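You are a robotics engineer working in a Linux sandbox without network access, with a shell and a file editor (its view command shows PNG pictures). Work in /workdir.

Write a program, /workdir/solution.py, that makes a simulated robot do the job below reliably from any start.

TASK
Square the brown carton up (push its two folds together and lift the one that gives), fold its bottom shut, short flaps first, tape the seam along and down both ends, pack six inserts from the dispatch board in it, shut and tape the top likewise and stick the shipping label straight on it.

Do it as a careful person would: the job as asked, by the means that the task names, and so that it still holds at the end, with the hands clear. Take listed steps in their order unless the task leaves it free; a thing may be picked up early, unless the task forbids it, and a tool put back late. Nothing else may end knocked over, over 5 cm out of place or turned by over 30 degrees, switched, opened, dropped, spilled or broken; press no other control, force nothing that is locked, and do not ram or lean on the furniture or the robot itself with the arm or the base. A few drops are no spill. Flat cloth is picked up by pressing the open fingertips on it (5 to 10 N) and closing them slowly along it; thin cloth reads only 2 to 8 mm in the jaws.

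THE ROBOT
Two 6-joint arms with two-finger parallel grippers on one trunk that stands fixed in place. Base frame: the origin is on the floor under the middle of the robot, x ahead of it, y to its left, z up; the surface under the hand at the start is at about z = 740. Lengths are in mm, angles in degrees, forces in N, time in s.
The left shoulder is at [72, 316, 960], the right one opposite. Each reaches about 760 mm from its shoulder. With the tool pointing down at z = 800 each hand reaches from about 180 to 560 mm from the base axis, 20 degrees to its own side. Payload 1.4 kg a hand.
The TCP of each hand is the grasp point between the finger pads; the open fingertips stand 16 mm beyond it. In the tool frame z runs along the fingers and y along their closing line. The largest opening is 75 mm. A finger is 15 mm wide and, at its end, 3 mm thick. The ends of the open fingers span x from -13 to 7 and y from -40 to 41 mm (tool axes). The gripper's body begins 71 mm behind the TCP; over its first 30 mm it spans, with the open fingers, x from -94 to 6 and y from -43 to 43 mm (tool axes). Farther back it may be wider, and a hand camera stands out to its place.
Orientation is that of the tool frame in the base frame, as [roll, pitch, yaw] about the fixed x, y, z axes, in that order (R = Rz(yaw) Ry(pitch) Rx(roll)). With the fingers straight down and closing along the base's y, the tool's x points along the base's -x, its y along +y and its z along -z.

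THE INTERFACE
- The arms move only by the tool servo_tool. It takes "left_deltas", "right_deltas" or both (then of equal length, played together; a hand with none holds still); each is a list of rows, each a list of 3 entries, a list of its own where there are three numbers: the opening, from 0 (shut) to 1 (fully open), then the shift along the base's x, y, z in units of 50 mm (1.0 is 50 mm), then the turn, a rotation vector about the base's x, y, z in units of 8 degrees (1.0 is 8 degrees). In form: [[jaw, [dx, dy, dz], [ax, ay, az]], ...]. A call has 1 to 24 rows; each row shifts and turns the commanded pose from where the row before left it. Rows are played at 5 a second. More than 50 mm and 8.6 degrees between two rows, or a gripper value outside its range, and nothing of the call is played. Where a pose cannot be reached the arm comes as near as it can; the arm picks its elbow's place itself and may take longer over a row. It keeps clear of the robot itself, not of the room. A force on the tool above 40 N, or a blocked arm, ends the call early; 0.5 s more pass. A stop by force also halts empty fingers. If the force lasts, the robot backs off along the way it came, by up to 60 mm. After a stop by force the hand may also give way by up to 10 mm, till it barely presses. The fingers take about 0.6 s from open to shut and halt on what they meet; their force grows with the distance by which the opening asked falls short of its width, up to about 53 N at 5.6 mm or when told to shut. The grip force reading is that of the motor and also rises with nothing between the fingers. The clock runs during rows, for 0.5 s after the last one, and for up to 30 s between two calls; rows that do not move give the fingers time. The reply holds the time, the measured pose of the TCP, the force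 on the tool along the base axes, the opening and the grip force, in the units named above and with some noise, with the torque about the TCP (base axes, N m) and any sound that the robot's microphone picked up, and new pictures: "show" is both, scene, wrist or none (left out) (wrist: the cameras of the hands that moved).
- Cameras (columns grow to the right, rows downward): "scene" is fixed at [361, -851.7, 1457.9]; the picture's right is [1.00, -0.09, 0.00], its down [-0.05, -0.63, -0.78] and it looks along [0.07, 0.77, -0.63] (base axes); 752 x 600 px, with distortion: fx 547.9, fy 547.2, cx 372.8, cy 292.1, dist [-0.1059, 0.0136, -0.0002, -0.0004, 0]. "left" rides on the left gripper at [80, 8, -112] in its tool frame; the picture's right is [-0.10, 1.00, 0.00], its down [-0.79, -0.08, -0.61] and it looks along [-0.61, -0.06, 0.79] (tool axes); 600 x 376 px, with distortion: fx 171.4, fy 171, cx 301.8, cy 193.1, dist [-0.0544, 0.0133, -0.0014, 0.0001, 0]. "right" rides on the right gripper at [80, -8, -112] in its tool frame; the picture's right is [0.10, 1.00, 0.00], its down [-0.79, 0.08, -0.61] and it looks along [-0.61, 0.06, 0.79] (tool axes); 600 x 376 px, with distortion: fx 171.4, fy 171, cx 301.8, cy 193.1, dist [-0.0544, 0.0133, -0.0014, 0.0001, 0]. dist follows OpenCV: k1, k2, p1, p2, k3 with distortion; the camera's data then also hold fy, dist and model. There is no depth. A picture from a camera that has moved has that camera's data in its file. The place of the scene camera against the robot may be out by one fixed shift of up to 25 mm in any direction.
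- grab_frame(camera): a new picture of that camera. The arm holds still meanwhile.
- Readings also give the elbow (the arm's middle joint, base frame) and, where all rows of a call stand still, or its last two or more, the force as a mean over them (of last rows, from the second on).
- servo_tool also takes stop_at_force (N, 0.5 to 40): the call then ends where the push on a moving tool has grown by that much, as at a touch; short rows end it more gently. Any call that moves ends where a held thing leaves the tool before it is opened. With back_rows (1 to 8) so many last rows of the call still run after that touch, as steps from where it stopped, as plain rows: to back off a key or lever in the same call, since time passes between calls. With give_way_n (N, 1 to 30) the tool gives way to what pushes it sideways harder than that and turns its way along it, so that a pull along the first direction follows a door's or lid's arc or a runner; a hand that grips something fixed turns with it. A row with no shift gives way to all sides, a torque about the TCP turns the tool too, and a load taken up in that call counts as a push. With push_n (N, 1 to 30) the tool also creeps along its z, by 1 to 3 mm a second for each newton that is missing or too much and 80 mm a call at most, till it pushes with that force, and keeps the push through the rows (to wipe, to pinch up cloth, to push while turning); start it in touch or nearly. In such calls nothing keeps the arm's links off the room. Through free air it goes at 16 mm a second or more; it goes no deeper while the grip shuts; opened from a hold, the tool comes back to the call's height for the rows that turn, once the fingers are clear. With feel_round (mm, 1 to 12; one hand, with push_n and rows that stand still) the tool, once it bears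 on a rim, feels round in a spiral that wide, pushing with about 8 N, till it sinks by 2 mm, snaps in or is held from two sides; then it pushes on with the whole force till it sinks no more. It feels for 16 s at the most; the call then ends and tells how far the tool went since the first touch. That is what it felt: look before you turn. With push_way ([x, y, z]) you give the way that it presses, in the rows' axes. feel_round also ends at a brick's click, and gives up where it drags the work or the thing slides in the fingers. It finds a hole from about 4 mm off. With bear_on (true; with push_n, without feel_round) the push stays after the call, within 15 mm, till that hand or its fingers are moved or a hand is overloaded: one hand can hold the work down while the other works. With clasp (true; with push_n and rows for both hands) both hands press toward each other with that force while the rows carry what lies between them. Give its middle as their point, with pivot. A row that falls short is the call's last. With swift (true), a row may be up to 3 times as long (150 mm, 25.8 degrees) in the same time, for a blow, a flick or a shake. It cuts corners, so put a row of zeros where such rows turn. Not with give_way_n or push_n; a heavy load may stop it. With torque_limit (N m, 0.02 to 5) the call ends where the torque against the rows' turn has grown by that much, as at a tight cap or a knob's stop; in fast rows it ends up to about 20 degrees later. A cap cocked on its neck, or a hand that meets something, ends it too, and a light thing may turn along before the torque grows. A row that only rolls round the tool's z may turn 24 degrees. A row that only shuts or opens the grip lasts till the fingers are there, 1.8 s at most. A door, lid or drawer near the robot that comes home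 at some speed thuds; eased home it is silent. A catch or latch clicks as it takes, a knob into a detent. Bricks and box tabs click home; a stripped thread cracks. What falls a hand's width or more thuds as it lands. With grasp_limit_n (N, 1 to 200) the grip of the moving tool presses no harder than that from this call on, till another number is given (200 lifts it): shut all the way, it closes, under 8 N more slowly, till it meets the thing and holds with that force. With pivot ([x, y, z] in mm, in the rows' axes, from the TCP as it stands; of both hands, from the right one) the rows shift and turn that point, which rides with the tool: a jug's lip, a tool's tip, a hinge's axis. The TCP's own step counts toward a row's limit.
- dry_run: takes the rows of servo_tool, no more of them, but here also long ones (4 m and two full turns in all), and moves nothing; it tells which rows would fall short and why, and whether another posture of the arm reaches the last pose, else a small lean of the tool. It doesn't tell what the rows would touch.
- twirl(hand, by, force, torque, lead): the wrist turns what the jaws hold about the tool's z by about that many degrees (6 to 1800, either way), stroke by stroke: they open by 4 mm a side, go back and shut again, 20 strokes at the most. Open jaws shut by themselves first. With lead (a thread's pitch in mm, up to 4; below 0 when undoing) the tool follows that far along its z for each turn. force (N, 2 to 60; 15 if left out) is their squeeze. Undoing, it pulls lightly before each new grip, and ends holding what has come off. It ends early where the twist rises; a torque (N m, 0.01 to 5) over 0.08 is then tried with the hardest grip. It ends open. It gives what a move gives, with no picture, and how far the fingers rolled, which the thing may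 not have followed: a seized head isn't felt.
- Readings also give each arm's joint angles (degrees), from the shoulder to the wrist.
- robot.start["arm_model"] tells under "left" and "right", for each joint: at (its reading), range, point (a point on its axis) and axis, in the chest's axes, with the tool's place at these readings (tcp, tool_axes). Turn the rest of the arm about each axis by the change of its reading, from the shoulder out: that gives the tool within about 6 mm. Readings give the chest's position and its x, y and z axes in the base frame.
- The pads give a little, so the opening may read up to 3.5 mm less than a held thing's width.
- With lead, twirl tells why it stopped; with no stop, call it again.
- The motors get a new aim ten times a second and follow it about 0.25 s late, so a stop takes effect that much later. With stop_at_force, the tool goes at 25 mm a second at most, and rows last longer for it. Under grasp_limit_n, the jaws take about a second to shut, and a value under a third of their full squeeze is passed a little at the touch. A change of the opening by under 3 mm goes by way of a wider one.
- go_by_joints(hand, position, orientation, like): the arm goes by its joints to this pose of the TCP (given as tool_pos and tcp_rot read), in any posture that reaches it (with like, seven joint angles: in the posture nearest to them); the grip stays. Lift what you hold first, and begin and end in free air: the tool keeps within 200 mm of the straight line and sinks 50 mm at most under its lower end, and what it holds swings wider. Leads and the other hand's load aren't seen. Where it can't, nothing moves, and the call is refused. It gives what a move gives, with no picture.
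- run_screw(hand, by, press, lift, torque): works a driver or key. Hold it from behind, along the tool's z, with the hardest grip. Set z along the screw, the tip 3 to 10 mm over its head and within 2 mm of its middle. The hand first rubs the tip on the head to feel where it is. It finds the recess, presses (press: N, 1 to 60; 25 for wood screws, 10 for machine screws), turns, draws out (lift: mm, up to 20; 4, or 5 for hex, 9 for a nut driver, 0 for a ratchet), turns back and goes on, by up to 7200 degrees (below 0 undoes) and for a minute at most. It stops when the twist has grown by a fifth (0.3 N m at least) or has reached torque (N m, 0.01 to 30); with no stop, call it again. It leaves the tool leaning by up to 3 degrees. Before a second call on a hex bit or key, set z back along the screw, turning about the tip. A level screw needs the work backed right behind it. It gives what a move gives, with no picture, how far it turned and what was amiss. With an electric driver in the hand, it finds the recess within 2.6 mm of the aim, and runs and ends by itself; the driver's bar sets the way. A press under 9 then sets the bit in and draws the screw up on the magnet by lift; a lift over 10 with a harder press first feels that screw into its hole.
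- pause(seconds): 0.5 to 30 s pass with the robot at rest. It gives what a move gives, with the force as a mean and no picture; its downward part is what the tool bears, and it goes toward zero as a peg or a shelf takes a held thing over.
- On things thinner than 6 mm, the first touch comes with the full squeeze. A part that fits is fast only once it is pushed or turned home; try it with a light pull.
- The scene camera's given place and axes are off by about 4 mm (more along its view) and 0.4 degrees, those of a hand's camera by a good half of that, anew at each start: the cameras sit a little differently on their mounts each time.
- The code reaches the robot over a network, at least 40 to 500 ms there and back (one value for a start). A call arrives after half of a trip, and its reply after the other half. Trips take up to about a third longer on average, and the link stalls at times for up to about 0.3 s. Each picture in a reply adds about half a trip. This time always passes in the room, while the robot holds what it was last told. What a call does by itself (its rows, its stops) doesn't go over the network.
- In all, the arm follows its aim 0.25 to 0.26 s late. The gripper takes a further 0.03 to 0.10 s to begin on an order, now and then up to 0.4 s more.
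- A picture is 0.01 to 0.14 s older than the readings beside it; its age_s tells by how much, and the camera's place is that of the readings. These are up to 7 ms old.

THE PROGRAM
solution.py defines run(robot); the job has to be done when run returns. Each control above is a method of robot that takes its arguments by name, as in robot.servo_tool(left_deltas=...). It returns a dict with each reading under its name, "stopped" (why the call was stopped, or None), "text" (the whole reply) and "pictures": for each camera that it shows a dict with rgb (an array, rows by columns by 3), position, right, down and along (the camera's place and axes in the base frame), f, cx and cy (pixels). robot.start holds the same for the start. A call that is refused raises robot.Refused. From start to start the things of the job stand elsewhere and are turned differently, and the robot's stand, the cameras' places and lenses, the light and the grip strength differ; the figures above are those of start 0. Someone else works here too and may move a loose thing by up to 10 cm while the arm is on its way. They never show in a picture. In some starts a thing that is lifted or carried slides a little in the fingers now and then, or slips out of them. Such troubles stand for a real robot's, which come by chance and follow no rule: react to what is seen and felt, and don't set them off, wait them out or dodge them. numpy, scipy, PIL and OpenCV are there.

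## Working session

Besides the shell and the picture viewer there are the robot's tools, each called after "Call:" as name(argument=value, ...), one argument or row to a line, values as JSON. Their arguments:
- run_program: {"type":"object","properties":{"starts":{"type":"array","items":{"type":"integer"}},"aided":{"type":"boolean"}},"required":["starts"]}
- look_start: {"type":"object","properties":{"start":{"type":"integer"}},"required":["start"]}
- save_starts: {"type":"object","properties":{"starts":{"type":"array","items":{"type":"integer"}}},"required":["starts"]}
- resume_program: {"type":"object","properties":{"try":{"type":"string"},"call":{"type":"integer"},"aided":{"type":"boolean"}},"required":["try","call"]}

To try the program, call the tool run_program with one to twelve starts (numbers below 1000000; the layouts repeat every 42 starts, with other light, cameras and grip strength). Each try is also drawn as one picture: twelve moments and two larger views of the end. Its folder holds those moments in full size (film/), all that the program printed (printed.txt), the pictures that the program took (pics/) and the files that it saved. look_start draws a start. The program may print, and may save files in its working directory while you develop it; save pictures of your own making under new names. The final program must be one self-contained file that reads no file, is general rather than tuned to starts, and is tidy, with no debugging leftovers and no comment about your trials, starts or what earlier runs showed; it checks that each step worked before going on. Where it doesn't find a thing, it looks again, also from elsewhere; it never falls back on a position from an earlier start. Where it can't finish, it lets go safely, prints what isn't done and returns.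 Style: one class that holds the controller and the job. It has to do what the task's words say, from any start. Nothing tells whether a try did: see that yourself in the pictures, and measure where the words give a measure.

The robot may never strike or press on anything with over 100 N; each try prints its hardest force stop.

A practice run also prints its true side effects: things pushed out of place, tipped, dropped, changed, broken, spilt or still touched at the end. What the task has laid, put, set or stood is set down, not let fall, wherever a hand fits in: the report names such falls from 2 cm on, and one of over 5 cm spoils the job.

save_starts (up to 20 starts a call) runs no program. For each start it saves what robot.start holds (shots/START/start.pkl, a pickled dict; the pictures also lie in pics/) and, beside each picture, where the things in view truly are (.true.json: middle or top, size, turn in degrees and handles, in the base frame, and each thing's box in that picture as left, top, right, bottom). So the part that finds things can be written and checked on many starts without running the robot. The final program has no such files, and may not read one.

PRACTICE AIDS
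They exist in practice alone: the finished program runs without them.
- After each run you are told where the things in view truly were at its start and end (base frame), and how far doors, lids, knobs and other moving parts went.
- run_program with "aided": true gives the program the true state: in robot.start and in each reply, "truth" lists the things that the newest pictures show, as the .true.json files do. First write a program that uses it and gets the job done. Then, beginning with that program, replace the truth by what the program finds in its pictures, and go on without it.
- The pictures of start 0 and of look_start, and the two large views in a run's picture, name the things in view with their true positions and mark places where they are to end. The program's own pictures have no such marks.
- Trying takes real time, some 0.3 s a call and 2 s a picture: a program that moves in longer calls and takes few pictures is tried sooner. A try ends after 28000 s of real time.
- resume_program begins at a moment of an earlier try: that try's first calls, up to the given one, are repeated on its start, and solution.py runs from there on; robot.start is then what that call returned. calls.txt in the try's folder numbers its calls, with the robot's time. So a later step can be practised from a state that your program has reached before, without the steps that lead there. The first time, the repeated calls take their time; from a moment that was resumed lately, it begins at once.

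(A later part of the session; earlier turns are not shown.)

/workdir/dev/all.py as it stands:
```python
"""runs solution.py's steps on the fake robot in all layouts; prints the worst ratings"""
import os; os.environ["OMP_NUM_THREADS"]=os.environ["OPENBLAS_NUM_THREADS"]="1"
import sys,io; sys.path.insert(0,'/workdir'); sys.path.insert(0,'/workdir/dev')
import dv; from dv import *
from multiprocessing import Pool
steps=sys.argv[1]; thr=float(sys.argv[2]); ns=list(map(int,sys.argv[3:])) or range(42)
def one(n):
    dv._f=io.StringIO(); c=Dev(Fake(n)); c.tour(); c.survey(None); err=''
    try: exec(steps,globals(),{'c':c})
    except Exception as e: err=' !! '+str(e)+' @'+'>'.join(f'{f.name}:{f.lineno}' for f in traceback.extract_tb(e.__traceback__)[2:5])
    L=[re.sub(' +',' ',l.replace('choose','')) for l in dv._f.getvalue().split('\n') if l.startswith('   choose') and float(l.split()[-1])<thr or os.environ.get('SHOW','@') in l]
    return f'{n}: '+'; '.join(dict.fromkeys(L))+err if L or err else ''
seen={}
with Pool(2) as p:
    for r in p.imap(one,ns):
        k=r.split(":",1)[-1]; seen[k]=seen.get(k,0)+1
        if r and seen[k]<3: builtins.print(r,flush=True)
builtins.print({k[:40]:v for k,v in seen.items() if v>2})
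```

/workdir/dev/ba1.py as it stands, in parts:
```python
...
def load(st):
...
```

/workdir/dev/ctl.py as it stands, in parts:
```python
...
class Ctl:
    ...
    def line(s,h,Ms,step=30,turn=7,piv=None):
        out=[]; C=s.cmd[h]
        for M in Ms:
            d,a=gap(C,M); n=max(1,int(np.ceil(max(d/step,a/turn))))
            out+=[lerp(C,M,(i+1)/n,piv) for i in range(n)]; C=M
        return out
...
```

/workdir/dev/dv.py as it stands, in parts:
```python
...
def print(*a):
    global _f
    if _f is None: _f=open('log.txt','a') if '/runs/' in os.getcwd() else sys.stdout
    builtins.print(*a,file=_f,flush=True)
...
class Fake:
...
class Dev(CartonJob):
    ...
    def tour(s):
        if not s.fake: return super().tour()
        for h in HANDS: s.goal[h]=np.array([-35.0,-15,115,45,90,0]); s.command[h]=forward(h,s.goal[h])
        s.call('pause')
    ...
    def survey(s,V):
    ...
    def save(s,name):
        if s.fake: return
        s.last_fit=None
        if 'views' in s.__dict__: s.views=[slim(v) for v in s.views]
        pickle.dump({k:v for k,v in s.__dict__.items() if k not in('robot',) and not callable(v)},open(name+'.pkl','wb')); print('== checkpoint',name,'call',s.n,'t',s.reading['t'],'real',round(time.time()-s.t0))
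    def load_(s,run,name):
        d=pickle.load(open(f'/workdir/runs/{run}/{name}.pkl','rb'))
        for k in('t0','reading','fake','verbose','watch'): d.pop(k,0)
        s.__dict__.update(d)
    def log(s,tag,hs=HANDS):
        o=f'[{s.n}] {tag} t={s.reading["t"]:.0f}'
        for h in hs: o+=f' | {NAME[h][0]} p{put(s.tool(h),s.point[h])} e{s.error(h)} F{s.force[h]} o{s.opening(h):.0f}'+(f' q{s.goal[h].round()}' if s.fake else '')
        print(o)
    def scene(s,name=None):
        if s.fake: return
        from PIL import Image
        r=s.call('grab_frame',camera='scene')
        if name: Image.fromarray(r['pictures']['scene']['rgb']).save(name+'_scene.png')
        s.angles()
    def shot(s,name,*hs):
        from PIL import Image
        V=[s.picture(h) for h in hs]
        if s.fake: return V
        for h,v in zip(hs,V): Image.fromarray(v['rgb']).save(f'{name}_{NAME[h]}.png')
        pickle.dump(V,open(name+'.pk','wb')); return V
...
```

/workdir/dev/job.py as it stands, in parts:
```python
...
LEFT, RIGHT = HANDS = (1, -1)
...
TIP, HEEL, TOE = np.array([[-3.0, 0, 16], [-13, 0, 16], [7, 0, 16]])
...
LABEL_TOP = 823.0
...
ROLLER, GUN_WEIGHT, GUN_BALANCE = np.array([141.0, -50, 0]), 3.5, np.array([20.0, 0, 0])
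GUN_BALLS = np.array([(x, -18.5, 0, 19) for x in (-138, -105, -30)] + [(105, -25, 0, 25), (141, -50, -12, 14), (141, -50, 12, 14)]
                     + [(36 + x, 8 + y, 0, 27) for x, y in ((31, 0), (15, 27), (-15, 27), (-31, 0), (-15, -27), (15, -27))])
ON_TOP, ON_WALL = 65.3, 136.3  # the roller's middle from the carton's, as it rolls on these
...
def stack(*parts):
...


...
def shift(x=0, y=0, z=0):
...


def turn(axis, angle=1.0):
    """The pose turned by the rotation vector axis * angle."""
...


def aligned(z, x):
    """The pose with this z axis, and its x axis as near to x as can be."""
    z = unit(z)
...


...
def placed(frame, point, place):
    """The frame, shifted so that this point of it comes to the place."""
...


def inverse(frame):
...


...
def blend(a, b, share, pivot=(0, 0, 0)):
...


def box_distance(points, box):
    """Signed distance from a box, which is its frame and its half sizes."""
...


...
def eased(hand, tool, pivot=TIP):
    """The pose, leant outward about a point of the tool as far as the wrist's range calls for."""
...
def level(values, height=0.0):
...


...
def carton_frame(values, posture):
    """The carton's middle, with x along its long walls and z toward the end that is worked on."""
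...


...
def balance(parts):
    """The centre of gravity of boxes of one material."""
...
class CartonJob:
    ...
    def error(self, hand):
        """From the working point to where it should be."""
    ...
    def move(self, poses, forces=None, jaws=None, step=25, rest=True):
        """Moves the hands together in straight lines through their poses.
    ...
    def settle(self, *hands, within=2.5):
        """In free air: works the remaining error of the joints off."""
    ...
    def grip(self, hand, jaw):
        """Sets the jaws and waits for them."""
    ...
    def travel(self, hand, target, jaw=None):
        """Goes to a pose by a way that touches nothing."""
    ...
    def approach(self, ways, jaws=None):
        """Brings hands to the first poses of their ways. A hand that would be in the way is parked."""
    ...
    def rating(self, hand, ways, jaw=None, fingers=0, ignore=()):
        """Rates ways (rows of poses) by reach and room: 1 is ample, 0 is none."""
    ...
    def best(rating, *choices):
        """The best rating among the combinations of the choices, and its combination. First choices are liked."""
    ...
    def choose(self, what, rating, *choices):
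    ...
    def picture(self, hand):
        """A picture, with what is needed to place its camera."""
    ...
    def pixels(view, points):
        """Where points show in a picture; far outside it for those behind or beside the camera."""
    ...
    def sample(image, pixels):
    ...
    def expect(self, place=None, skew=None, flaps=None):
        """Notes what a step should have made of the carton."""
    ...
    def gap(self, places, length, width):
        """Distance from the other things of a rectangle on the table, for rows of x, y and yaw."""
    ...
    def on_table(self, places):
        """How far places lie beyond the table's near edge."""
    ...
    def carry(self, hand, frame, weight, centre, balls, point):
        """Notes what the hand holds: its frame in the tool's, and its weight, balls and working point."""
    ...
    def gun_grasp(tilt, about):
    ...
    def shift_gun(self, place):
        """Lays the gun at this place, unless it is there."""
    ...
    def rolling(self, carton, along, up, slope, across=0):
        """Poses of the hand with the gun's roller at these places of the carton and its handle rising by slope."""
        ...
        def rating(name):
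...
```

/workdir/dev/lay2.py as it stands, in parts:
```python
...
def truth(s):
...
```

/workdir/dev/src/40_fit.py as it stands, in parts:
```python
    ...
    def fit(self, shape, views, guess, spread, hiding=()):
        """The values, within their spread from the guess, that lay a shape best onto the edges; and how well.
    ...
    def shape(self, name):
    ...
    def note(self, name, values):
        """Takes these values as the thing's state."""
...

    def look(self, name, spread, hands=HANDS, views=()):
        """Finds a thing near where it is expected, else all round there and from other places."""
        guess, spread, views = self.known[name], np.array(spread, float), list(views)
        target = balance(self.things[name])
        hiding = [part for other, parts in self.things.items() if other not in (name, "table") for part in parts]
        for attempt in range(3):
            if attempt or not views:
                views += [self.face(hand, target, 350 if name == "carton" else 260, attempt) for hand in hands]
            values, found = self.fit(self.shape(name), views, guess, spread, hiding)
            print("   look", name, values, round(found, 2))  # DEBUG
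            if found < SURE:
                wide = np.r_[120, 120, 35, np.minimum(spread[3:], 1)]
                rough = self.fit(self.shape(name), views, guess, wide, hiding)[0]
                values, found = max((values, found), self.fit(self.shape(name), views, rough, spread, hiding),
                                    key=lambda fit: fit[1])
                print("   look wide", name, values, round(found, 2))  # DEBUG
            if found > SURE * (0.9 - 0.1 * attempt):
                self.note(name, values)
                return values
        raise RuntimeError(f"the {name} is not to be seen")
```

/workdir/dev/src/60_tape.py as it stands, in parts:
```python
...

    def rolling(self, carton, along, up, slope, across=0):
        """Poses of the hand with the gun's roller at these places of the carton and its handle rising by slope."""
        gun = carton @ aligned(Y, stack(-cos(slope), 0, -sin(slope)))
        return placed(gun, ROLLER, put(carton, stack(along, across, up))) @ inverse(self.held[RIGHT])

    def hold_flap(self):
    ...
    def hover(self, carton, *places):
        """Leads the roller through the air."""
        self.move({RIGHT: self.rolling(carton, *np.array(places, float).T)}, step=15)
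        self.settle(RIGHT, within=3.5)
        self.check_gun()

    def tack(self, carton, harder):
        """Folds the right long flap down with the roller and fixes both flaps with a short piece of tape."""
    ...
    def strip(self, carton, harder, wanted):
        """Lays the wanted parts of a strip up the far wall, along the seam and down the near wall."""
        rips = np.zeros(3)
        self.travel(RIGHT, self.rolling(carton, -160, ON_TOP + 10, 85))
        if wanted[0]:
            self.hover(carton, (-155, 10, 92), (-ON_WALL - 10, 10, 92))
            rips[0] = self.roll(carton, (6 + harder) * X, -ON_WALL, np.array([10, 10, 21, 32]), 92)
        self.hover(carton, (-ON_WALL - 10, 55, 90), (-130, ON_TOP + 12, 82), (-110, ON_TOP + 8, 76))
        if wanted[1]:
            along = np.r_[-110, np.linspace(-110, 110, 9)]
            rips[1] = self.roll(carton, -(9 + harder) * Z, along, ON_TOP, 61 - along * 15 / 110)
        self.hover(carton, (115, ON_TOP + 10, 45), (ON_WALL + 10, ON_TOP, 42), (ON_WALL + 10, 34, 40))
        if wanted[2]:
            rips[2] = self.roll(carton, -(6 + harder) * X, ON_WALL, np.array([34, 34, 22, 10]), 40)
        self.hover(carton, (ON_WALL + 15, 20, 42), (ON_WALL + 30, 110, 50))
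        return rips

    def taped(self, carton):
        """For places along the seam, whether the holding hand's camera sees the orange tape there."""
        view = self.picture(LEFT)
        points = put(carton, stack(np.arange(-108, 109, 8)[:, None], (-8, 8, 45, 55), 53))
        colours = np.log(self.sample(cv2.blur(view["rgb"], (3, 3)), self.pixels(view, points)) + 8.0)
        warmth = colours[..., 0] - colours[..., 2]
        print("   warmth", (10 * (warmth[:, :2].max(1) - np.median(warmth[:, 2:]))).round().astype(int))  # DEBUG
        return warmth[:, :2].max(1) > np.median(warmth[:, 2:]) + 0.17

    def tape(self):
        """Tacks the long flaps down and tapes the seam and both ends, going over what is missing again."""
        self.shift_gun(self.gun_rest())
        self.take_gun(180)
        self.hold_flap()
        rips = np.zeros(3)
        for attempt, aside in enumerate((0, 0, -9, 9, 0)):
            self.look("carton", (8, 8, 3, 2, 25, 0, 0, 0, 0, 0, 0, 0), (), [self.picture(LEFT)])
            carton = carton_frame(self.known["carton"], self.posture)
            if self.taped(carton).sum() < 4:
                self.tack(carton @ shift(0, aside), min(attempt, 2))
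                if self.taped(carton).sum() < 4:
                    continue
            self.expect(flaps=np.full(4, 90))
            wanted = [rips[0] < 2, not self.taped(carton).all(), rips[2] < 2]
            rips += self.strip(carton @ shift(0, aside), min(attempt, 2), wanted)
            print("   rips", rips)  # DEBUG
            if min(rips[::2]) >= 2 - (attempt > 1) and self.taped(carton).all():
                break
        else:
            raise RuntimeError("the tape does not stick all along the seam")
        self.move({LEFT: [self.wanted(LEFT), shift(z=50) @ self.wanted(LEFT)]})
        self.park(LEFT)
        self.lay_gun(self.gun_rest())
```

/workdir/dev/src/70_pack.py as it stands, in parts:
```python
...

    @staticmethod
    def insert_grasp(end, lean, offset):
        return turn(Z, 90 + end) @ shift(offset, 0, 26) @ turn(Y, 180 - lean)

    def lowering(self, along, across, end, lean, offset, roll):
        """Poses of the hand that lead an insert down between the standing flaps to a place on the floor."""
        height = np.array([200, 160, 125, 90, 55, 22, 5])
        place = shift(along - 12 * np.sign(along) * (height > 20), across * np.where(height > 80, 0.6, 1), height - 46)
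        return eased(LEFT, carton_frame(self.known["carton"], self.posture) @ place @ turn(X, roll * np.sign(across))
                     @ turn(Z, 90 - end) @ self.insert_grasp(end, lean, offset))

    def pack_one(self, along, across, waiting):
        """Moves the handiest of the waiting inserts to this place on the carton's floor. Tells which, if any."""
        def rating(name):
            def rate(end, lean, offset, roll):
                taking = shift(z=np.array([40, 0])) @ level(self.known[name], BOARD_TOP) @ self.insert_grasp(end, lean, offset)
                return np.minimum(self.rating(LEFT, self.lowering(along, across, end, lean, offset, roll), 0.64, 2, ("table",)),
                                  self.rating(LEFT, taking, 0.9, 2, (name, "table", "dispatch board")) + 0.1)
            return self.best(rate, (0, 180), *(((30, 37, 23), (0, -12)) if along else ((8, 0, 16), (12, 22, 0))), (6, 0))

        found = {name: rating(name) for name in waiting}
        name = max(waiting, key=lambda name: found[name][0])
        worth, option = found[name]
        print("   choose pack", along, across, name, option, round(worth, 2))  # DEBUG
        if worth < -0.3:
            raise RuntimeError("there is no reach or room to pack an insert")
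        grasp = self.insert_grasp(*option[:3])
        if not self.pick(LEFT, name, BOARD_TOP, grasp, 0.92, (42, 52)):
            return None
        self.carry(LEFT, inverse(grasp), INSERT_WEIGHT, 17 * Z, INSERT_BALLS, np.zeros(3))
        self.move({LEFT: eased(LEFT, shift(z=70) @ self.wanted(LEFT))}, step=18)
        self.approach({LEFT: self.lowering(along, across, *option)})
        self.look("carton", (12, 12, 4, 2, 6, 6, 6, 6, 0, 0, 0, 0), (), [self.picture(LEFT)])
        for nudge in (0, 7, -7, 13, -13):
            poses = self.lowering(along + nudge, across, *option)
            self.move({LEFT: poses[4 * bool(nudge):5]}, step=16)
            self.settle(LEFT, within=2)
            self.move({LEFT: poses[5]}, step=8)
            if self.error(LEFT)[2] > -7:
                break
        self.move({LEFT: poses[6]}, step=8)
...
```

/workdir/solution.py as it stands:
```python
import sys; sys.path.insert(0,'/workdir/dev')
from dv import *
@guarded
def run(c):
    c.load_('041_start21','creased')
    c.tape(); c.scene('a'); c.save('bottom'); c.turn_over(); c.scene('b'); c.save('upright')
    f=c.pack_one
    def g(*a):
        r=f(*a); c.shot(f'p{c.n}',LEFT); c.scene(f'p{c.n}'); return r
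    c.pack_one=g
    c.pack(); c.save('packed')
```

Call:
resume_program(
  try="041_start21",
  call=262,
  aided=true,
)

```text
start 21: the program ran to its end; ended at 702 s after 101 calls; force stops 0; side effects: pk carton back bottom is still touched; pk gun is still touched; picture: runs/049_start21/film.png
truly, at the start (base frame, mm): insert middle [332.0, 259.0, 765.0], turned 91.0 degrees; brown carton inside top [428.0, 14.0, 828.0], turned -116.0 degrees; insert middle [532.0, 349.0, 765.0], turned 90.0 degrees; insert middle [433.0, 263.0, 765.0], turned 92.0 degrees; insert middle [535.0, 267.0, 765.0], turned 93.0 degrees; insert middle [328.0, 341.0, 765.0], turned 93.0 degrees; insert middle [430.0, 345.0, 765.0], turned 94.0 degrees; shipping label middle [495.0, -529.0, 823.0], turned -91.0 degrees; brown carton back bottom flap middle [308.0, -117.0, 752.0], turned to 0.0 degrees (shut 90.0, open 0.0); brown carton front bottom flap middle [383.0, 36.0, 742.0], turned to 0.0 degrees (shut 90.0, open 0.0); brown carton right bottom flap middle [296.0, -150.0, 745.0], turned to -0.0 degrees (shut 90.0, open 0.0); brown carton left bottom flap middle [402.0, 65.0, 749.0], turned to 0.0 degrees (shut 90.0, open 0.0); brown carton back wall middle [393.0, -158.0, 752.0], turned to 178.0 degrees (shut 90.0, open 0.0); dispatch board middle [436.0, 304.0, 744.0], turned 92.0 degrees; brown carton right wall middle [377.0, -190.0, 745.0], turned to 2.0 degrees (shut 90.0, open 0.0); brown carton left wall middle [483.0, 26.0, 749.0], turned to 2.0 degrees (shut 90.0, open 0.0)
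truly, at the end (base frame, mm): brown carton middle [435.0, -127.0, 876.0], turned -23.0 degrees; insert middle [332.0, 259.0, 765.0], turned 91.0 degrees; brown carton inside top [469.0, -47.0, 921.0], turned -23.0 degrees; insert middle [532.0, 349.0, 765.0], turned 90.0 degrees; insert middle [433.0, 263.0, 765.0], turned 92.0 degrees; insert middle [535.0, 267.0, 765.0], turned 93.0 degrees; insert middle [328.0, 341.0, 765.0], turned 93.0 degrees; insert middle [430.0, 345.0, 765.0], turned 94.0 degrees; shipping label middle [495.0, -529.0, 823.0], turned -91.0 degrees; brown carton back bottom flap middle [492.0, -10.0, 927.0], turned to 90.3 degrees (shut 90.0, open 0.0); brown carton left bottom flap middle [399.0, -19.0, 923.0], turned to 90.1 degrees (shut 90.0, open 0.0); brown carton back wall middle [509.0, 30.0, 876.0], turned to 92.3 degrees (shut 90.0, open 0.0); blue tape gun middle [262.0, 43.0, 1126.0], turned -27.0 degrees; brown carton front bottom flap middle [452.0, -88.0, 927.0], turned to 89.9 degrees (shut 90.0, open 0.0); brown carton left wall middle [360.0, -1.0, 876.0], turned to 87.7 degrees (shut 90.0, open 0.0); brown carton right bottom flap middle [545.0, -78.0, 923.0], turned to 90.5 degrees (shut 90.0, open 0.0)
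truly, parts that move: brown carton back bottom flap turns from 90 (shut) to 0 (open) degrees: 0 at the start, 0 to 90.3 on the way, 90.3 at the end; brown carton front bottom flap turns from 90 (shut) to 0 (open) degrees: 0 at the start, 0 to 90.3 on the way, 89.9 at the end; brown carton right bottom flap turns from 90 (shut) to 0 (open) degrees: -0 at the start, -0 to 90.5 on the way, 90.5 at the end; brown carton left bottom flap turns from 90 (shut) to 0 (open) degrees: 0 at the start, 0 to 90.1 on the way, 90.1 at the end; brown carton back wall turns from 90 (shut) to 0 (open) degrees: 178 at the start, 92.3 to 178 on the way, 92.3 at the end; brown carton right wall turns from 90 (shut) to 0 (open) degrees: 2 at the start, 2 to 87.7 on the way, 87.7 at the end; brown carton left wall turns from 90 (shut) to 0 (open) degrees: 2 at the start, 2 to 87.7 on the way, 87.7 at the end; brown carton front top flap turns from 90 (shut) to 0 (open) degrees: 0.3 at the start, 0.3 to 0.3 on the way, 0.3 at the end
```

```bash
cd /workdir; J=0 bash dev/lg 200; python3 dev/mont.py 1 1.3 runs/049_start21/died_scene.png
```

```text
# 049_start21
 choose take the tape gun [20 0] 1.06
 look gun [448.4 -377.7 2.9] 0.53
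 look gun [347.8 -443.5 -88.8] 0.6
 choose take the tape gun [10 180] 1.03
 look gun [347.4 -446 -88.7] 0.57
 in hand [-0.3 0.8 0] 0.46 [-0.3 0 0.8]
 choose hold the flap [35 46 12] 1.02
 look carton [456.6 -37.4 157 89.1 50.6 90.1 54 97.8 0 0 0 0] 0.49
[293] want[-72 568 -1] read[-72 568 -4] true[-194 532 -82] a12 o22 [451.9 -38.7 876 156.5] bB=50 fB=50
 look carton [454.5 -40.2 157 87.1 51.5 90.1 90 97.8 0 0 0 0] 0.42
[295] want[-72 564 -1] read[-72 564 -3] true[-195 534 -79] a11 o22 [452.3 -37.6 876 156.6] bB=90 fB=50
 warmth [0 0 0 0 0 0 0 0 0 0 1 0 0 0 0 0 0 1 1 0 0 0 0 0 0 0 0 0]
 in hand [-0 -0.4 -0.5] 0.56 [-0.3 0 1.3]
 [308] ! ['heard: rip']
 [309] ! ['heard: rip']
 [310] ! ['heard: rip']
 [312] ! ['heard: snap']
 in hand [0.4 1.3 1.3] 0.65 [1.2 -0 -3.2]
 warmth [0 0 0 0 0 0 0 0 0 0 0 5 7 7 6 5 5 4 3 2 0 0 0 0 0 0 0 0]
 warmth [0 0 0 0 0 0 0 0 0 0 0 5 7 7 6 6 5 4 3 2 0 0 0 0 0 0 0 0]
 in hand [6.3 -0.4 -0.7] 0.6 [5.9 -0 2]
 [325] ! ['heard: rip']
 [327] ! ['heard: rip']
 in hand [-0.1 -1.7 -1] 0.59 [-0.7 -0 1.7]
 [336] ! ['heard: rip']
 [338] ! ['heard: rip']
 [339] ! ['heard: rip']
 [340] ! ['heard: rip']
 [341] ! ['heard: rip']
 [342] ! ['heard: rip']
 [343] ! ['heard: rip']
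 [344] ! ['heard: rip']
 [345] ! ['heard: rip']
 in hand [-0.2 -1.7 -1.1] 0.52 [-0.9 0 2.1]
 [351] ! ['heard: rip']
 [353] ! ['heard: rip']
 [356] ! ['heard: snap']
 in hand [-0.5 0.4 -1] 0.35 [-1.2 0 4]
 rips [2 9 2]
 warmth [6 6 5 4 3 2 2 2 4 5 6 6 6 6 6 5 5 4 3 2 1 1 0 0 0 0 1 1]
 look carton [459.3 -39.5 159.2 85.7 70.9 90 90 90 0 0 0 0] 0.31
 look wide carton [459.3 -39.5 159.2 85.7 70.9 90 90 90 0 0 0 0] 0.31
 look carton [457.7 -41.1 158.1 85.2 71.6 90 90 90 0 0 0 0] 0.29
 look wide carton [499.8 63.1 158.5 86.7 85.9 90 90 90 0 0 0 0] 0.3
 look carton [457.9 -41.8 158 85.9 71.7 90 90 90 0 0 0 0] 0.28
 look wide carton [458.1 -39.9 159.2 84.2 71.1 90 90 90 0 0 0 0] 0.33
[360] want[169 -9 110] read[170 -9 107] true[177 6 108] a50 o22 [457.9 -38.5 876 158.6] bB=90 fB=90
 warmth [7 6 6 5 4 2 1 1 2 4 5 6 6 6 6 6 5 4 3 3 2 1 1 1 1 1 1 1]
 warmth [7 6 6 5 4 3 2 2 3 4 5 6 6 6 6 6 5 4 3 3 2 1 1 0 1 1 1 1]
 def tape(s): s.fake_tape=0; super().tape()
 rips += self.strip(carton @ shift(0, aside), min(attempt, 2), wanted)
RuntimeError: the right hand cannot reach its work
[362] died t=696 | l p[444 12.2 928] e[-2.2 0.1 9] o0 | r p[302.6 28.3 984.1] e[0.2 0.3 3.2] o22
[363] want[169 -9 110] read[170 -9 107] true[176 9 109] a50 o22 [457.9 -38.5 876 -203.7] bB=90 fB=90
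== checkpoint died call 363 t 695.6 real 332
```

View /tmp/m.png

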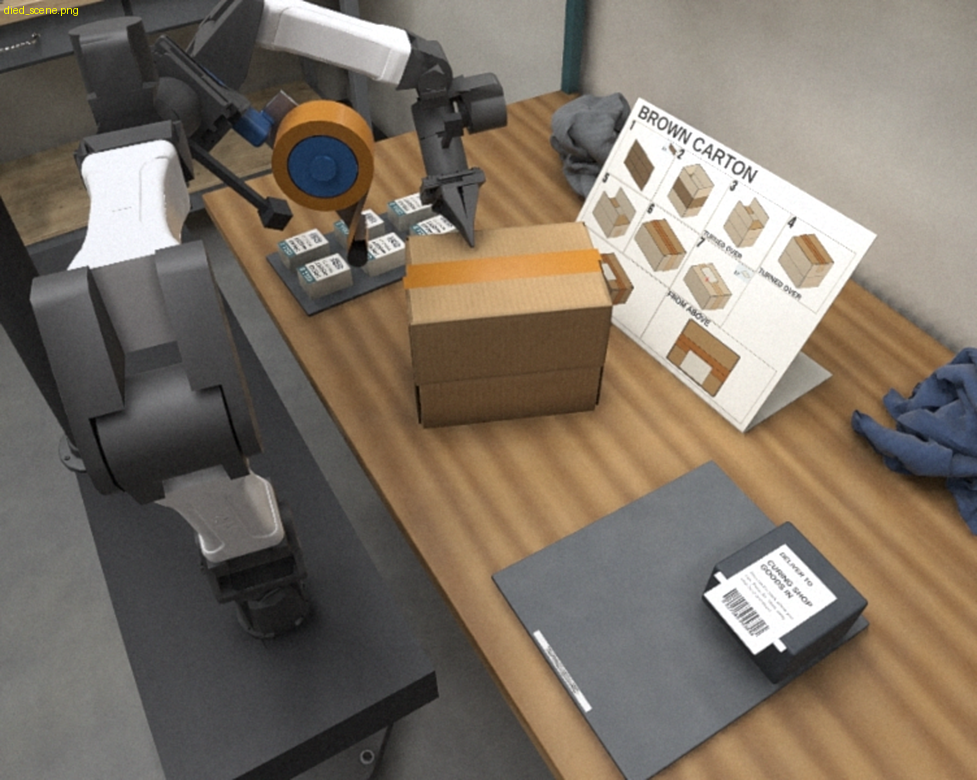

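```bash
cd /workdir; ls runs/049_start21/pics | grep left.png | tr '\n' ' '; f=$(ls runs/049_start21/pics/*left.png); python3 dev/mont.py 2 1.3 $(echo "$f" | sed -n '3p;4p;7p;8p')
```

```text
339_left.png 341_left.png 342_left.png 363_left.png 364_left.png 408_left.png 409_left.png 410_left.png 411_left.png 
```

View /tmp/m.png

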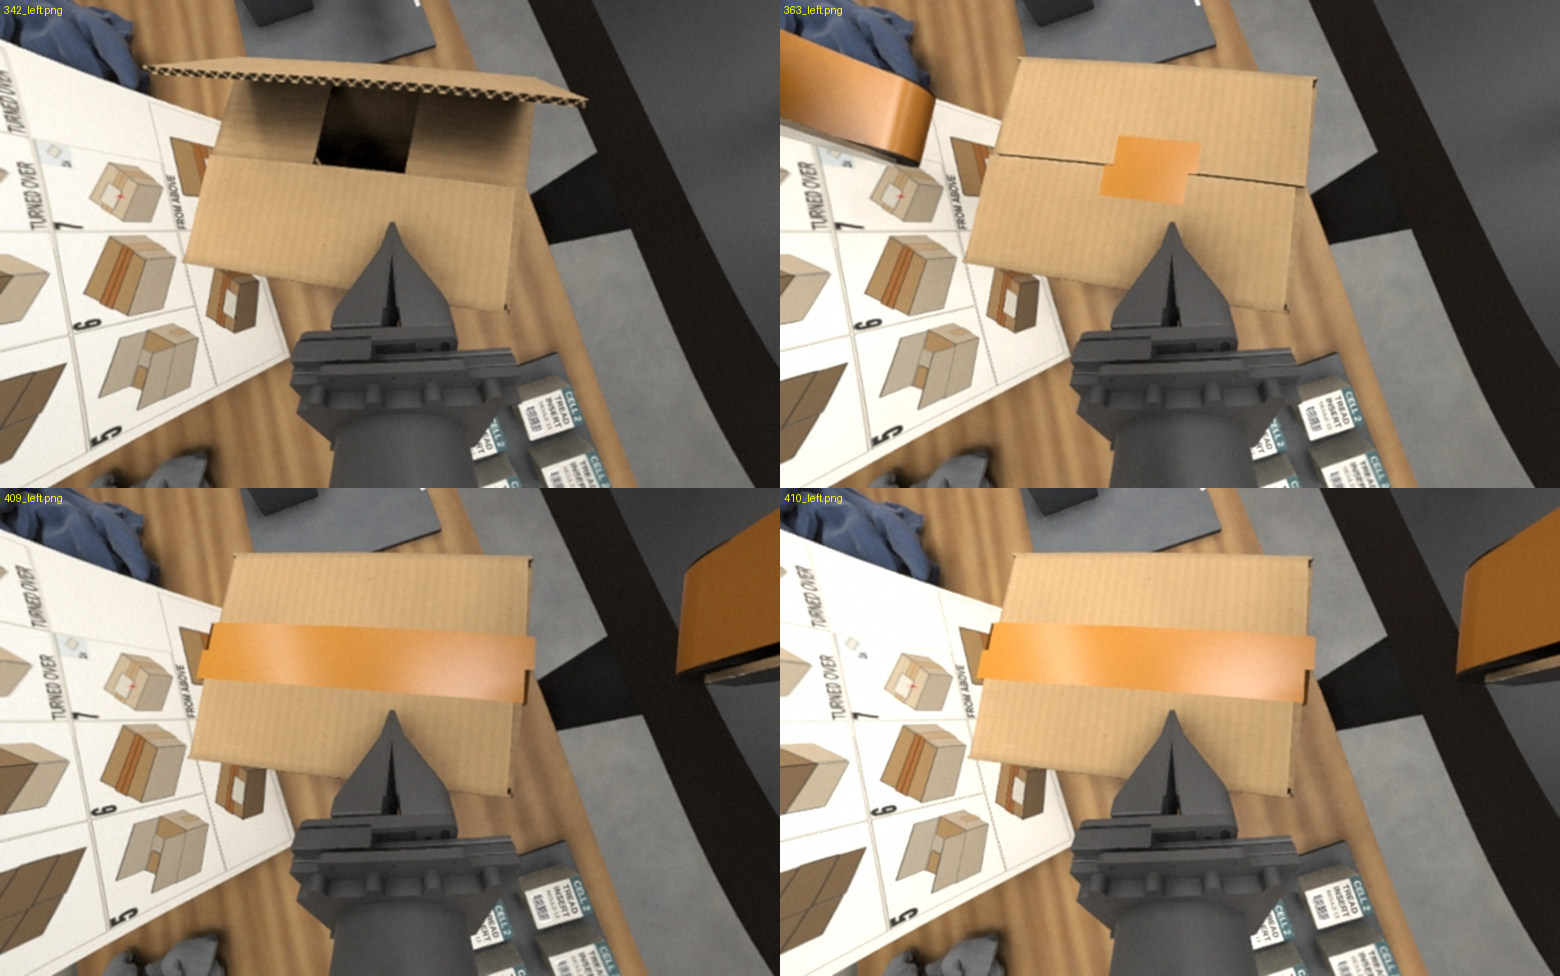

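```bash
cd /workdir; python3 -c "
import numpy as np,cv2
from PIL import Image
np.set_printoptions(precision=0,suppress=True,linewidth=170)
for f in('409','410'):
    I=cv2.blur(np.array(Image.open(f'runs/049_start21/pics/{f}_left.png').convert('RGB')),(3,3)).astype(float)
    xs=np.arange(175,400,12); t=I[(124+ (xs-165)*0.055).astype(int),xs]; c=I[(85+(xs-165)*0.03).astype(int),xs+5]
    for n,g in(('R-G',lambda a:a[:,0]-a[:,1]),('lin',lambda a:((a[:,0]/255)**2.2-(a[:,1]/255)**2.2)*100),('lnRG',lambda a:100*np.log(a[:,0]/a[:,1])),('R',lambda a:a[:,0])): print(f,n,g(t),g(c)[::3])
"
```

```text
409 R-G [73. 70. 64. 58. 59. 66. 70. 72. 70. 70. 68. 65. 61. 57. 54. 51. 50. 51. 53.] [39. 40. 39. 38. 38. 38. 32.]
409 lin [45. 44. 42. 39. 40. 42. 42. 42. 40. 41. 40. 39. 38. 37. 35. 33. 32. 31. 30.] [25. 26. 26. 23. 23. 22. 17.]
409 lnRG [38. 36. 32. 28. 29. 34. 37. 39. 39. 39. 37. 35. 32. 29. 27. 25. 25. 27. 29.] [20. 20. 19. 20. 20. 21. 19.]
409 R [230. 232. 236. 238. 236. 230. 224. 221. 217. 218. 219. 221. 225. 228. 227. 227. 224. 217. 208.] [219. 221. 222. 212. 206. 201. 184.]
410 R-G [80. 73. 63. 53. 57. 70. 78. 80. 78. 78. 75. 73. 67. 63. 59. 57. 55. 55. 57.] [44. 44. 44. 43. 41. 41. 38.]
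410 lin [56. 52. 46. 40. 43. 51. 53. 54. 52. 51. 50. 50. 48. 46. 43. 42. 40. 38. 37.] [32. 33. 33. 30. 28. 27. 23.]
410 lnRG [38. 34. 28. 23. 25. 32. 38. 39. 39. 39. 37. 35. 31. 29. 27. 26. 25. 26. 28.] [20. 20. 19. 20. 20. 20. 20.]
410 R [255. 254. 255. 254. 255. 255. 248. 246. 243. 242. 242. 247. 250. 254. 253. 253. 249. 241. 230.] [244. 246. 249. 237. 228. 223. 206.]
```

```bash
cd /workdir; cat > /tmp/tp.py <<'E'
import sys; sys.path.insert(0,'/workdir/dev')
from dv import *
import dv,io
from multiprocessing import Pool
T,W=ON_TOP,ON_WALL
def one(n):
    dv._f=io.StringIO(); c=Dev(Fake(n)); c.tour(); c.survey(None); del c.things['gun']; out=f'{n}: edge {c.known["table edge"][0]:.0f} leaf {c.known["leaflet"][:2].round()}'
    c.carry(RIGHT,inverse(c.gun_grasp(10,180)),GUN_WEIGHT,GUN_BALANCE,GUN_BALLS,ROLLER); c.jaw[RIGHT]=0.3
    for posture in('on flaps','upright'):
        def rate(x,y,yaw,near,far):
            C=carton_frame(stack(x,y,yaw,90),posture)
            al=np.array([-160,-155,-W-10,-130,-50,0,115,W+10,W+10,W+15,W+30.]); up=np.array([T+10,10,55,T+12,T+45,T,T+10,T,34,10,110])
            sl=np.array([85,92,90,82,66,61,45,42,40,40,50])+near*np.r_[0,0,0,0,0,.5,1,1,1,1,1]+far*np.r_[1,1,1,1,0,.5,0,0,0,0,0]
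            r=c.rating(RIGHT,c.rolling(C,al,up,sl),ignore=('carton',))
            P=np.c_[x,y,yaw]
            return np.minimum(r,np.minimum(c.gap(P,250,180)/20,(c.on_table(P)-100)/20))
        r,o=c.best(rate,(440,420,460,400,480,380),(-30,0,-60,30,-90),(155,145,165,135,125),(0,8),(0,))
        out+=f' | {o[:4]} {r:.2f}'
    return out
with Pool(2) as p:
    for r in p.imap(one,range(0,42,1)): builtins.print(r,flush=True)
E
time python3 /tmp/tp.py | sed 's/  */ /g; s/\. / /g' | awk '{k=$0; sub(/^[0-9]+:/,"",k); if(!(k in s)){s[k]=1; print}}'
```

```text
0: edge 235 leaf [658 -45.] | [440 -30 155 0.] 1.04 | [440 -30 135 0.] 1.05
1: edge 285 leaf [754 -68.] | [440 -30 155 0.] 1.04 | [440 -30 135 0.] 1.05
2: edge 185 leaf [671 -85.] | [440 -60 155 0.] 1.03 | [440 -90 135 0.] 1.04
3: edge 235 leaf [681 54.] | [440 -30 155 0.] 1.04 | [440 -30 135 0.] 1.05
4: edge 335 leaf [756 85.] | [460 -30 155 0.] 1.04 | [460 -30 145 0.] 1.04
5: edge 235 leaf [715 77.] | [440 -30 155 0.] 1.04 | [460 0 145 0.] 1.04
6: edge 235 leaf [ 735 -119.] | [440 -30 155 0.] 1.04 | [440 -30 135 0.] 1.05
7: edge 235 leaf [730 4.] | [440 -30 155 0.] 1.04 | [440 -30 135 0.] 1.05
8: edge 235 leaf [693 -19.] | [440 -30 155 0.] 1.04 | [440 -30 135 0.] 1.05
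9: edge 235 leaf [657 -77.] | [440 -30 155 0.] 1.04 | [440 -30 135 0.] 1.05
10: edge 235 leaf [664 -28.] | [440 -30 155 0.] 1.04 | [460 0 145 0.] 1.04
11: edge 285 leaf [767 -93.] | [440 -30 155 0.] 1.04 | [440 -30 135 0.] 1.05
12: edge 185 leaf [ 617 -119.] | [440 -30 155 0.] 1.04 | [440 -60 135 0.] 1.05
13: edge 285 leaf [705 113.] | [440 0 155 0.] 1.04 | [460 0 145 0.] 1.04
14: edge 235 leaf [707 33.] | [440 -30 155 0.] 1.04 | [440 -30 135 0.] 1.05
15: edge 185 leaf [679 115.] | [440 -30 155 0.] 1.04 | [460 0 145 0.] 1.04
16: edge 185 leaf [681 -37.] | [440 -30 155 0.] 1.04 | [440 -30 135 0.] 1.05
17: edge 285 leaf [ 764 -142.] | [440 -30 155 0.] 1.04 | [440 -30 135 0.] 1.05
18: edge 235 leaf [ 724 -159.] | [440 -60 155 0.] 1.03 | [480 -60 155 0.] 1.02
19: edge 235 leaf [650 16.] | [440 -30 155 0.] 1.04 | [440 -30 135 0.] 1.05
20: edge 185 leaf [672 -74.] | [440 -30 155 0.] 1.04 | [440 -30 135 0.] 1.05
21: edge 185 leaf [685 -96.] | [440 -30 155 0.] 1.04 | [440 -30 135 0.] 1.05
22: edge 235 leaf [692 71.] | [440 0 155 0.] 1.04 | [460 0 145 0.] 1.04
23: edge 285 leaf [ 700 -138.] | [440 -30 155 0.] 1.04 | [440 -30 135 0.] 1.05
24: edge 235 leaf [ 696 -141.] | [440 -90 155 0.] 1.03 | [480 -60 155 0.] 1.02
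25: edge 235 leaf [735 1.] | [440 -30 155 0.] 1.04 | [440 -30 135 0.] 1.05
26: edge 285 leaf [724 27.] | [440 -30 155 0.] 1.04 | [440 -30 135 0.] 1.05
27: edge 235 leaf [704 -91.] | [440 -30 155 0.] 1.04 | [440 -30 135 0.] 1.05
28: edge 185 leaf [ 632 -105.] | [440 -30 155 0.] 1.04 | [440 -30 135 0.] 1.05
29: edge 235 leaf [650 147.] | [440 -30 155 0.] 1.04 | [440 -30 135 0.] 1.05
30: edge 285 leaf [737 -47.] | [440 -30 155 0.] 1.04 | [440 -30 135 0.] 1.05
31: edge 185 leaf [674 -11.] | [440 -30 155 0.] 1.04 | [440 -30 135 0.] 1.05
32: edge 285 leaf [747 -49.] | [440 -30 155 0.] 1.04 | [440 -30 135 0.] 1.05
33: edge 235 leaf [ 700 -112.] | [440 -30 155 0.] 1.04 | [440 -30 135 0.] 1.05
34: edge 335 leaf [750 25.] | [460 -30 155 0.] 1.04 | [460 -30 145 0.] 1.04
35: edge 335 leaf [772 -70.] | [460 -30 155 0.] 1.04 | [460 -30 145 0.] 1.04
36: edge 235 leaf [650 -33.] | [440 -30 155 0.] 1.04 | [440 -30 135 0.] 1.05
37: edge 185 leaf [ 663 -109.] | [440 -30 155 0.] 1.04 | [440 -60 135 0.] 1.05
38: edge 158 leaf [ 631 -140.] | [440 -60 155 0.] 1.03 | [440 -60 135 0.] 1.05
39: edge 285 leaf [785 14.] | [440 -30 155 0.] 1.04 | [440 -30 135 0.] 1.05
40: edge 235 leaf [ 659 -109.] | [440 -30 155 0.] 1.04 | [460 -30 145 0.] 1.04
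41: edge 335 leaf [767 -34.] | [460 -30 155 0.] 1.04 | [460 -30 145 0.] 1.04
real	0m11.895s
user	0m21.380s
sys	0m0.878s
```

```bash
cd /workdir; python3 - <<'E'
p='dev/src/60_tape.py'; s=open(p).read()
a=s.index('    def taped(self'); b=s.index('    def tape(self)')
s=s[:a]+'''    def taped(self, carton):
        """For places along the seam, whether the holding hand's camera sees tape there.

        The tape is redder than the card. Where glare pales it, it still hides the seam's dark line.
        """
        view = self.picture(LEFT)
        points = put(carton, stack(np.arange(-108, 109, 8)[:, None], np.r_[-12:13, 45:61], 53))
        colours = np.log(self.sample(view["rgb"], self.pixels(view, points)) + 8.0)
        redness, seam = colours[..., 0] - colours[..., 1], colours[:, :25, 0]
        red = np.median(redness[:, :25], 1) > np.median(redness[:, 25:]) + 0.045
        print("   red", "".join("#" if r else "." for r in red), (10 * np.ptp(seam, axis=1)).round().astype(int))  # DEBUG
        return red | (red.mean() > 0.5) & (np.ptp(seam, axis=1) < 0.2)

'''+s[b:]
s=s.replace('''            self.look("carton", (8, 8, 3, 2, 25, 0, 0, 0, 0, 0, 0, 0), (), [self.picture(LEFT)])
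            carton = carton_frame(self.known["carton"], self.posture)
            if self.taped(carton).sum() < 4:
                self.tack(carton @ shift(0, aside), min(attempt, 2))
                if self.taped(carton).sum() < 4:
                    continue
            self.expect(flaps=np.full(4, 90))
            wanted = [rips[0] < 2, not self.taped(carton).all(), rips[2] < 2]
''','''            self.glance(LEFT, "carton", (8, 8, 3, 2, 0 if rips.any() else 25, 0, 0, 0, 0, 0, 0, 0))
            carton = carton_frame(self.known["carton"], self.posture)
            if self.taped(carton).sum() < 3:
                self.tack(carton @ shift(0, aside), min(attempt, 2))
            seam = self.taped(carton)
            if seam.sum() < 3:
                continue
            self.expect(flaps=np.full(4, 90))
            wanted = [rips[0] < 2, not seam.all(), rips[2] < 2]
''')
s=s.replace('''        self.move({RIGHT: self.rolling(carton, *np.array(places, float).T)}, step=15)
''','''        self.move({RIGHT: eased(RIGHT, self.rolling(carton, *np.array(places, float).T), self.point[RIGHT])}, step=15)
''')
s=s.replace('''        self.travel(RIGHT, self.rolling(carton, -160, ON_TOP + 10, 85))
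''','''        self.travel(RIGHT, eased(RIGHT, self.rolling(carton, -160, ON_TOP + 10, 85), self.point[RIGHT]))
''')
s=s.replace('''    def rolling(self, carton, along, up, slope, across=0):
        """Poses of the hand with the gun's roller at these places of the carton and its handle rising by slope."""
        gun = carton @ aligned(Y, stack(-cos(slope), 0, -sin(slope)))
        return placed(gun, ROLLER, put(carton, stack(along, across, up))) @ inverse(self.held[RIGHT])
''','''    @staticmethod
    def gun_on(carton, along, up, slope, across=0):
        """Poses of the gun with its roller at these places of the carton and its handle rising by slope."""
        gun = carton @ aligned(Y, stack(-cos(slope), 0, -sin(slope)))
        return placed(gun, ROLLER, put(carton, stack(along, across, up)))

    def rolling(self, *arguments):
        return self.gun_on(*arguments) @ inverse(self.held[RIGHT])

    def taping_place(self):
        """Where the carton should stand for the gun to go round it, with some room for error."""
        along, up, slope = np.transpose([(-160, 75, 85), (-155, 10, 92), (-150, 55, 90), (-50, 110, 66), (115, 75, 45),
                                         (150, 10, 40), (160, 110, 50)])

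        def rating(x, y, yaw):
            place = np.c_[x, y, yaw]
            guns = self.gun_on(carton_frame(stack(x + 15 * np.sign(-along), y, yaw, 90), self.posture), along, up, slope)
            balls = put(guns[..., None, :, :], GUN_BALLS[:, :3])
            room = np.min([box_distance(balls, part) - GUN_BALLS[:, 3] for name in ("robot", "leaflet")
                           for part in self.things[name]], (0, 2, 3))
            return np.min([self.rating(RIGHT, guns @ self.gun_grasp(10, 180), 0.3, ignore=("carton", "gun")), room / 15,
                           self.gap(place, 250, 180) / 20, self.on_table(place) / 20 - 5], 0)

        return self.choose("tape the carton", rating, (430, 415, 445, 400, 460, 475), (-30, 0, -60, 30, -90),
                           (155, 145, 165, 135))
''')
open(p,'w').write(s)
p='dev/src/40_fit.py'; s=open(p).read()
s=s.replace('''    def look(self, name, spread, hands=HANDS, views=()):''','''    def others(self, name):
        return [part for other, parts in self.things.items() if other not in (name, "table") for part in parts]

    def glance(self, hand, name, spread):
        """Corrects what is known of a thing by one picture from where the hand is, if that shows it well enough."""
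        values, found = self.fit(self.shape(name), [self.picture(hand)], self.known[name], spread, self.others(name))
        print("   glance", name, values, round(found, 2))  # DEBUG
        if found > 0.7 * SURE:
            self.note(name, values)

    def look(self, name, spread, hands=HANDS, views=()):''')
s=s.replace('''        target = balance(self.things[name])
        hiding = [part for other, parts in self.things.items() if other not in (name, "table") for part in parts]
''','''        target, hiding = balance(self.things[name]), self.others(name)
''')
open(p,'w').write(s)
p='dev/src/70_pack.py'; s=open(p).read()
s=s.replace('''self.look("carton", (12, 12, 4, 2, 6, 6, 6, 6, 0, 0, 0, 0), (), [self.picture(LEFT)])''','''self.glance(LEFT, "carton", (12, 12, 4, 2, 6, 6, 6, 6, 0, 0, 0, 0))''')
open(p,'w').write(s)
E
bash dev/build; SHOW="tape the" python3 dev/all.py "c.posture='on flaps'; c.taping_place(); c.posture='upright'; c.taping_place()" 0.6 2>&1 | sed 's/tape the carton//g; s/\. / /g' | cut -c1-200
```

```text
0:   [430 -30 155.] 1.04;   [475 -30 145.] 1.04
1:   [430 -30 155.] 1.04;   [475 -30 145.] 1.04
2:   [430 -60 155.] 1.03;   [460 -60 155.] 0.86
4:   [460 -30 155.] 1.02;   [475 -30 145.] 1.04
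5:   [430 -30 155.] 1.04;   [475 0 145.] 1.04
9:   [430 -30 155.] 1.04;   [460 -30 135.] 1.05
10:   [430 -30 155.] 1.04;   [475 0 145.] 1.04
12:   [430 -30 155.] 1.04;   [445 -60 135.] 0.97
13:   [430 0 155.] 1.04;   [475 0 145.] 1.04
18:   [415 -30 155.] 1.04;   [475 -90 145.] 1.03
19:   [430 -30 155.] 1.04;   [460 -30 135.] 1.05
22:   [430 0 155.] 1.04;   [475 0 145.] 1.04
24:   [430 -90 155.] 1.03;   [475 -90 145.] 1.03
28:   [430 -30 155.] 1.04;   [460 -60 135.] 1.05
29:   [430 -30 155.] 1.04;   [460 -60 135.] 1.05
34:   [460 -30 155.] 1.02;   [475 -30 145.] 1.04
37:   [430 -30 155.] 1.04;   [475 -60 145.] 1.04
38:   [430 -60 155.] 1.03;   [460 -90 135.] 1.04
{'   [430 -30 155.] 1.04;': 3, '   [460 -30 155.] 1.02;': 4}
```

```bash
cd /workdir; cat > solution.py <<'E'
import sys; sys.path.insert(0,'/workdir/dev')
from dv import *
@guarded
def run(c):
    c.load_('045_start21','bottom'); c.held={}; c.load[RIGHT]=None
    c.shift_gun(np.array([448.5,-377.7,2.9]))
    c.save('home')
    def grasp(pitch,about,yaw=0):
        return placed(turn(Z,yaw)@turn(X,-pitch)@aligned(Y,X)@turn(Z,about),TIP,(0,-39,0))
    def way(*o):
        return shift(z=np.array([25,0,0,30]))@level(c.known['label'],LABEL_TOP)@shift(0,np.array([-50,-30,0,-90]))@grasp(*o)
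    for p in (0,10,20,30):
        print(p,[c.rating(RIGHT,way(p,a)[None],0.3,4,('label',)).round(2) for a in(0,180)])
    o=c.choose('label',lambda *o:c.rating(RIGHT,way(*o),0.3,4,('label',)),(0,10,20,30),(0,180))
    W=way(*o); c.approach({RIGHT:W},{RIGHT:0.3}); c.shot('a',RIGHT); c.glance(RIGHT,'label',(10,10,4)); W=way(*o)
    c.move({RIGHT:W[1]},step=10); c.settle(RIGHT,within=1.5); c.move({RIGHT:W[2]},step=8); c.shot('b',RIGHT); c.scene('b'); c.log('in',[RIGHT])
    c.grip(RIGHT,0); c.log('shut',[RIGHT]); c.save('pinched')
    for i in range(1,5):
        c.move({RIGHT:blend(W[2],W[3],i/4)},step=8); c.log('pull',[RIGHT]); c.scene(f'c{i}'); print(c.truth['shipping label'])
    c.shot('d',RIGHT); c.save('label')
E
bash dev/build; python3 - <<'E'
import sys; sys.path.insert(0,'/workdir/dev')
from dv import *
import dv,io
for n in range(0,42,3):
    c=Dev(Fake(n)); c.tour(); c.survey(None); del c.things['carton']
    def grasp(pitch,about,yaw=0):
        return placed(turn(Z,yaw)@turn(X,-pitch)@aligned(Y,X)@turn(Z,about),TIP,(0,-39,0))
    def way(*o):
        return shift(z=np.array([25,0,0,30]))@level(c.known['label'],LABEL_TOP)@shift(0,np.array([-50,-30,0,-90]))@grasp(*o)
    print(n,c.known['label'],[[float(c.rating(RIGHT,way(p,a)[None],0.3,4,('label',))[0].round(1)) for p in(0,10,20,30,45)] for a in(0,180)])
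E
```

```text
0 [ 485. -489.  -86.] [[-3.3, -1.1, -0.1, -0.6, -0.8], [-1.7, 0.3, 1.0, 1.0, 1.1]]
3 [ 470. -433.  -91.] [[-5.5, -4.1, -0.9, -0.2, 0.4], [-3.5, -1.3, 0.1, 0.8, 1.0]]
6 [ 578. -540.  -85.] [[-1.3, 0.5, 0.3, -0.2, -0.6], [-0.3, 1.0, 1.0, 1.1, 1.1]]
9 [ 448. -477.  -95.] [[-5.3, -3.7, -0.7, -0.1, 0.0], [-3.2, -1.1, 0.6, 1.0, 1.0]]
12 [ 440. -535.  -90.] [[-3.2, -1.0, -0.9, -1.3, -1.4], [-1.6, 0.6, 1.0, 1.0, 1.1]]
15 [ 439. -393.  -82.] [[-6.1, -4.2, -1.4, -0.5, -0.5], [-3.6, -1.2, 0.1, 0.9, 1.0]]
18 [ 520. -591.  -86.] [[-1.2, 0.4, -0.5, -1.1, -1.4], [-0.1, 1.0, 1.0, 1.0, 1.1]]
21 [ 495. -529.  -91.] [[-2.9, -0.8, 0.2, -0.2, -0.6], [-1.5, 0.4, 1.0, 1.0, 1.1]]
24 [ 518. -584.  -87.] [[-1.4, 0.5, -0.4, -0.9, -1.3], [-0.3, 1.0, 1.0, 1.0, 1.1]]
27 [ 473. -526.  -89.] [[-3.0, -0.9, -0.3, -0.8, -1.0], [-1.5, 0.6, 1.0, 1.0, 1.1]]
30 [ 538. -440.  -88.] [[-3.4, -1.7, 0.4, 0.7, 0.4], [-2.2, -0.3, 1.0, 1.0, 1.0]]
33 [ 503. -527.  -92.] [[-2.9, -0.9, 0.4, -0.0, -0.3], [-1.6, 0.3, 1.0, 1.0, 1.1]]
36 [ 477. -480.  -87.] [[-3.7, -1.5, -0.0, -0.5, -0.7], [-2.0, 0.0, 1.0, 1.0, 1.0]]
39 [ 584. -484.  -81.] [[-1.6, 0.2, 0.3, -0.1, -0.5], [-0.6, 1.0, 1.0, 1.1, 1.1]]
```

```bash
cd /workdir; sed -i 's/(0,10,20,30),(0,180))/(30,),(180,))/; s/{RIGHT:0.3}/{RIGHT:0.45}/; s/np.array(\[25,0,0,30\])/np.array([35,15,0,50])/' solution.py; sed -i '/for p in (0,10,20,30):/,+1d' solution.py; bash dev/fake 21 2>&1 | tail -3
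```

```text
{'name': 'shipping label', 'centre': [496.0, -529.0, 823.0], 'size': [76.0, 114.0, 0.0], 'yaw': -91.0, 'tilt': 0, 'foot_top_z': [822.0, 824.0]}
[444] pull t=32 | r p[ 365.1 -520.   873. ] e[0. 0. 0.] F[0. 0. 0.] o21 q[-61.  16. 138. -13.  41.  48.]
{'name': 'shipping label', 'centre': [496.0, -529.0, 823.0], 'size': [76.0, 114.0, 0.0], 'yaw': -91.0, 'tilt': 0, 'foot_top_z': [822.0, 824.0]}
```

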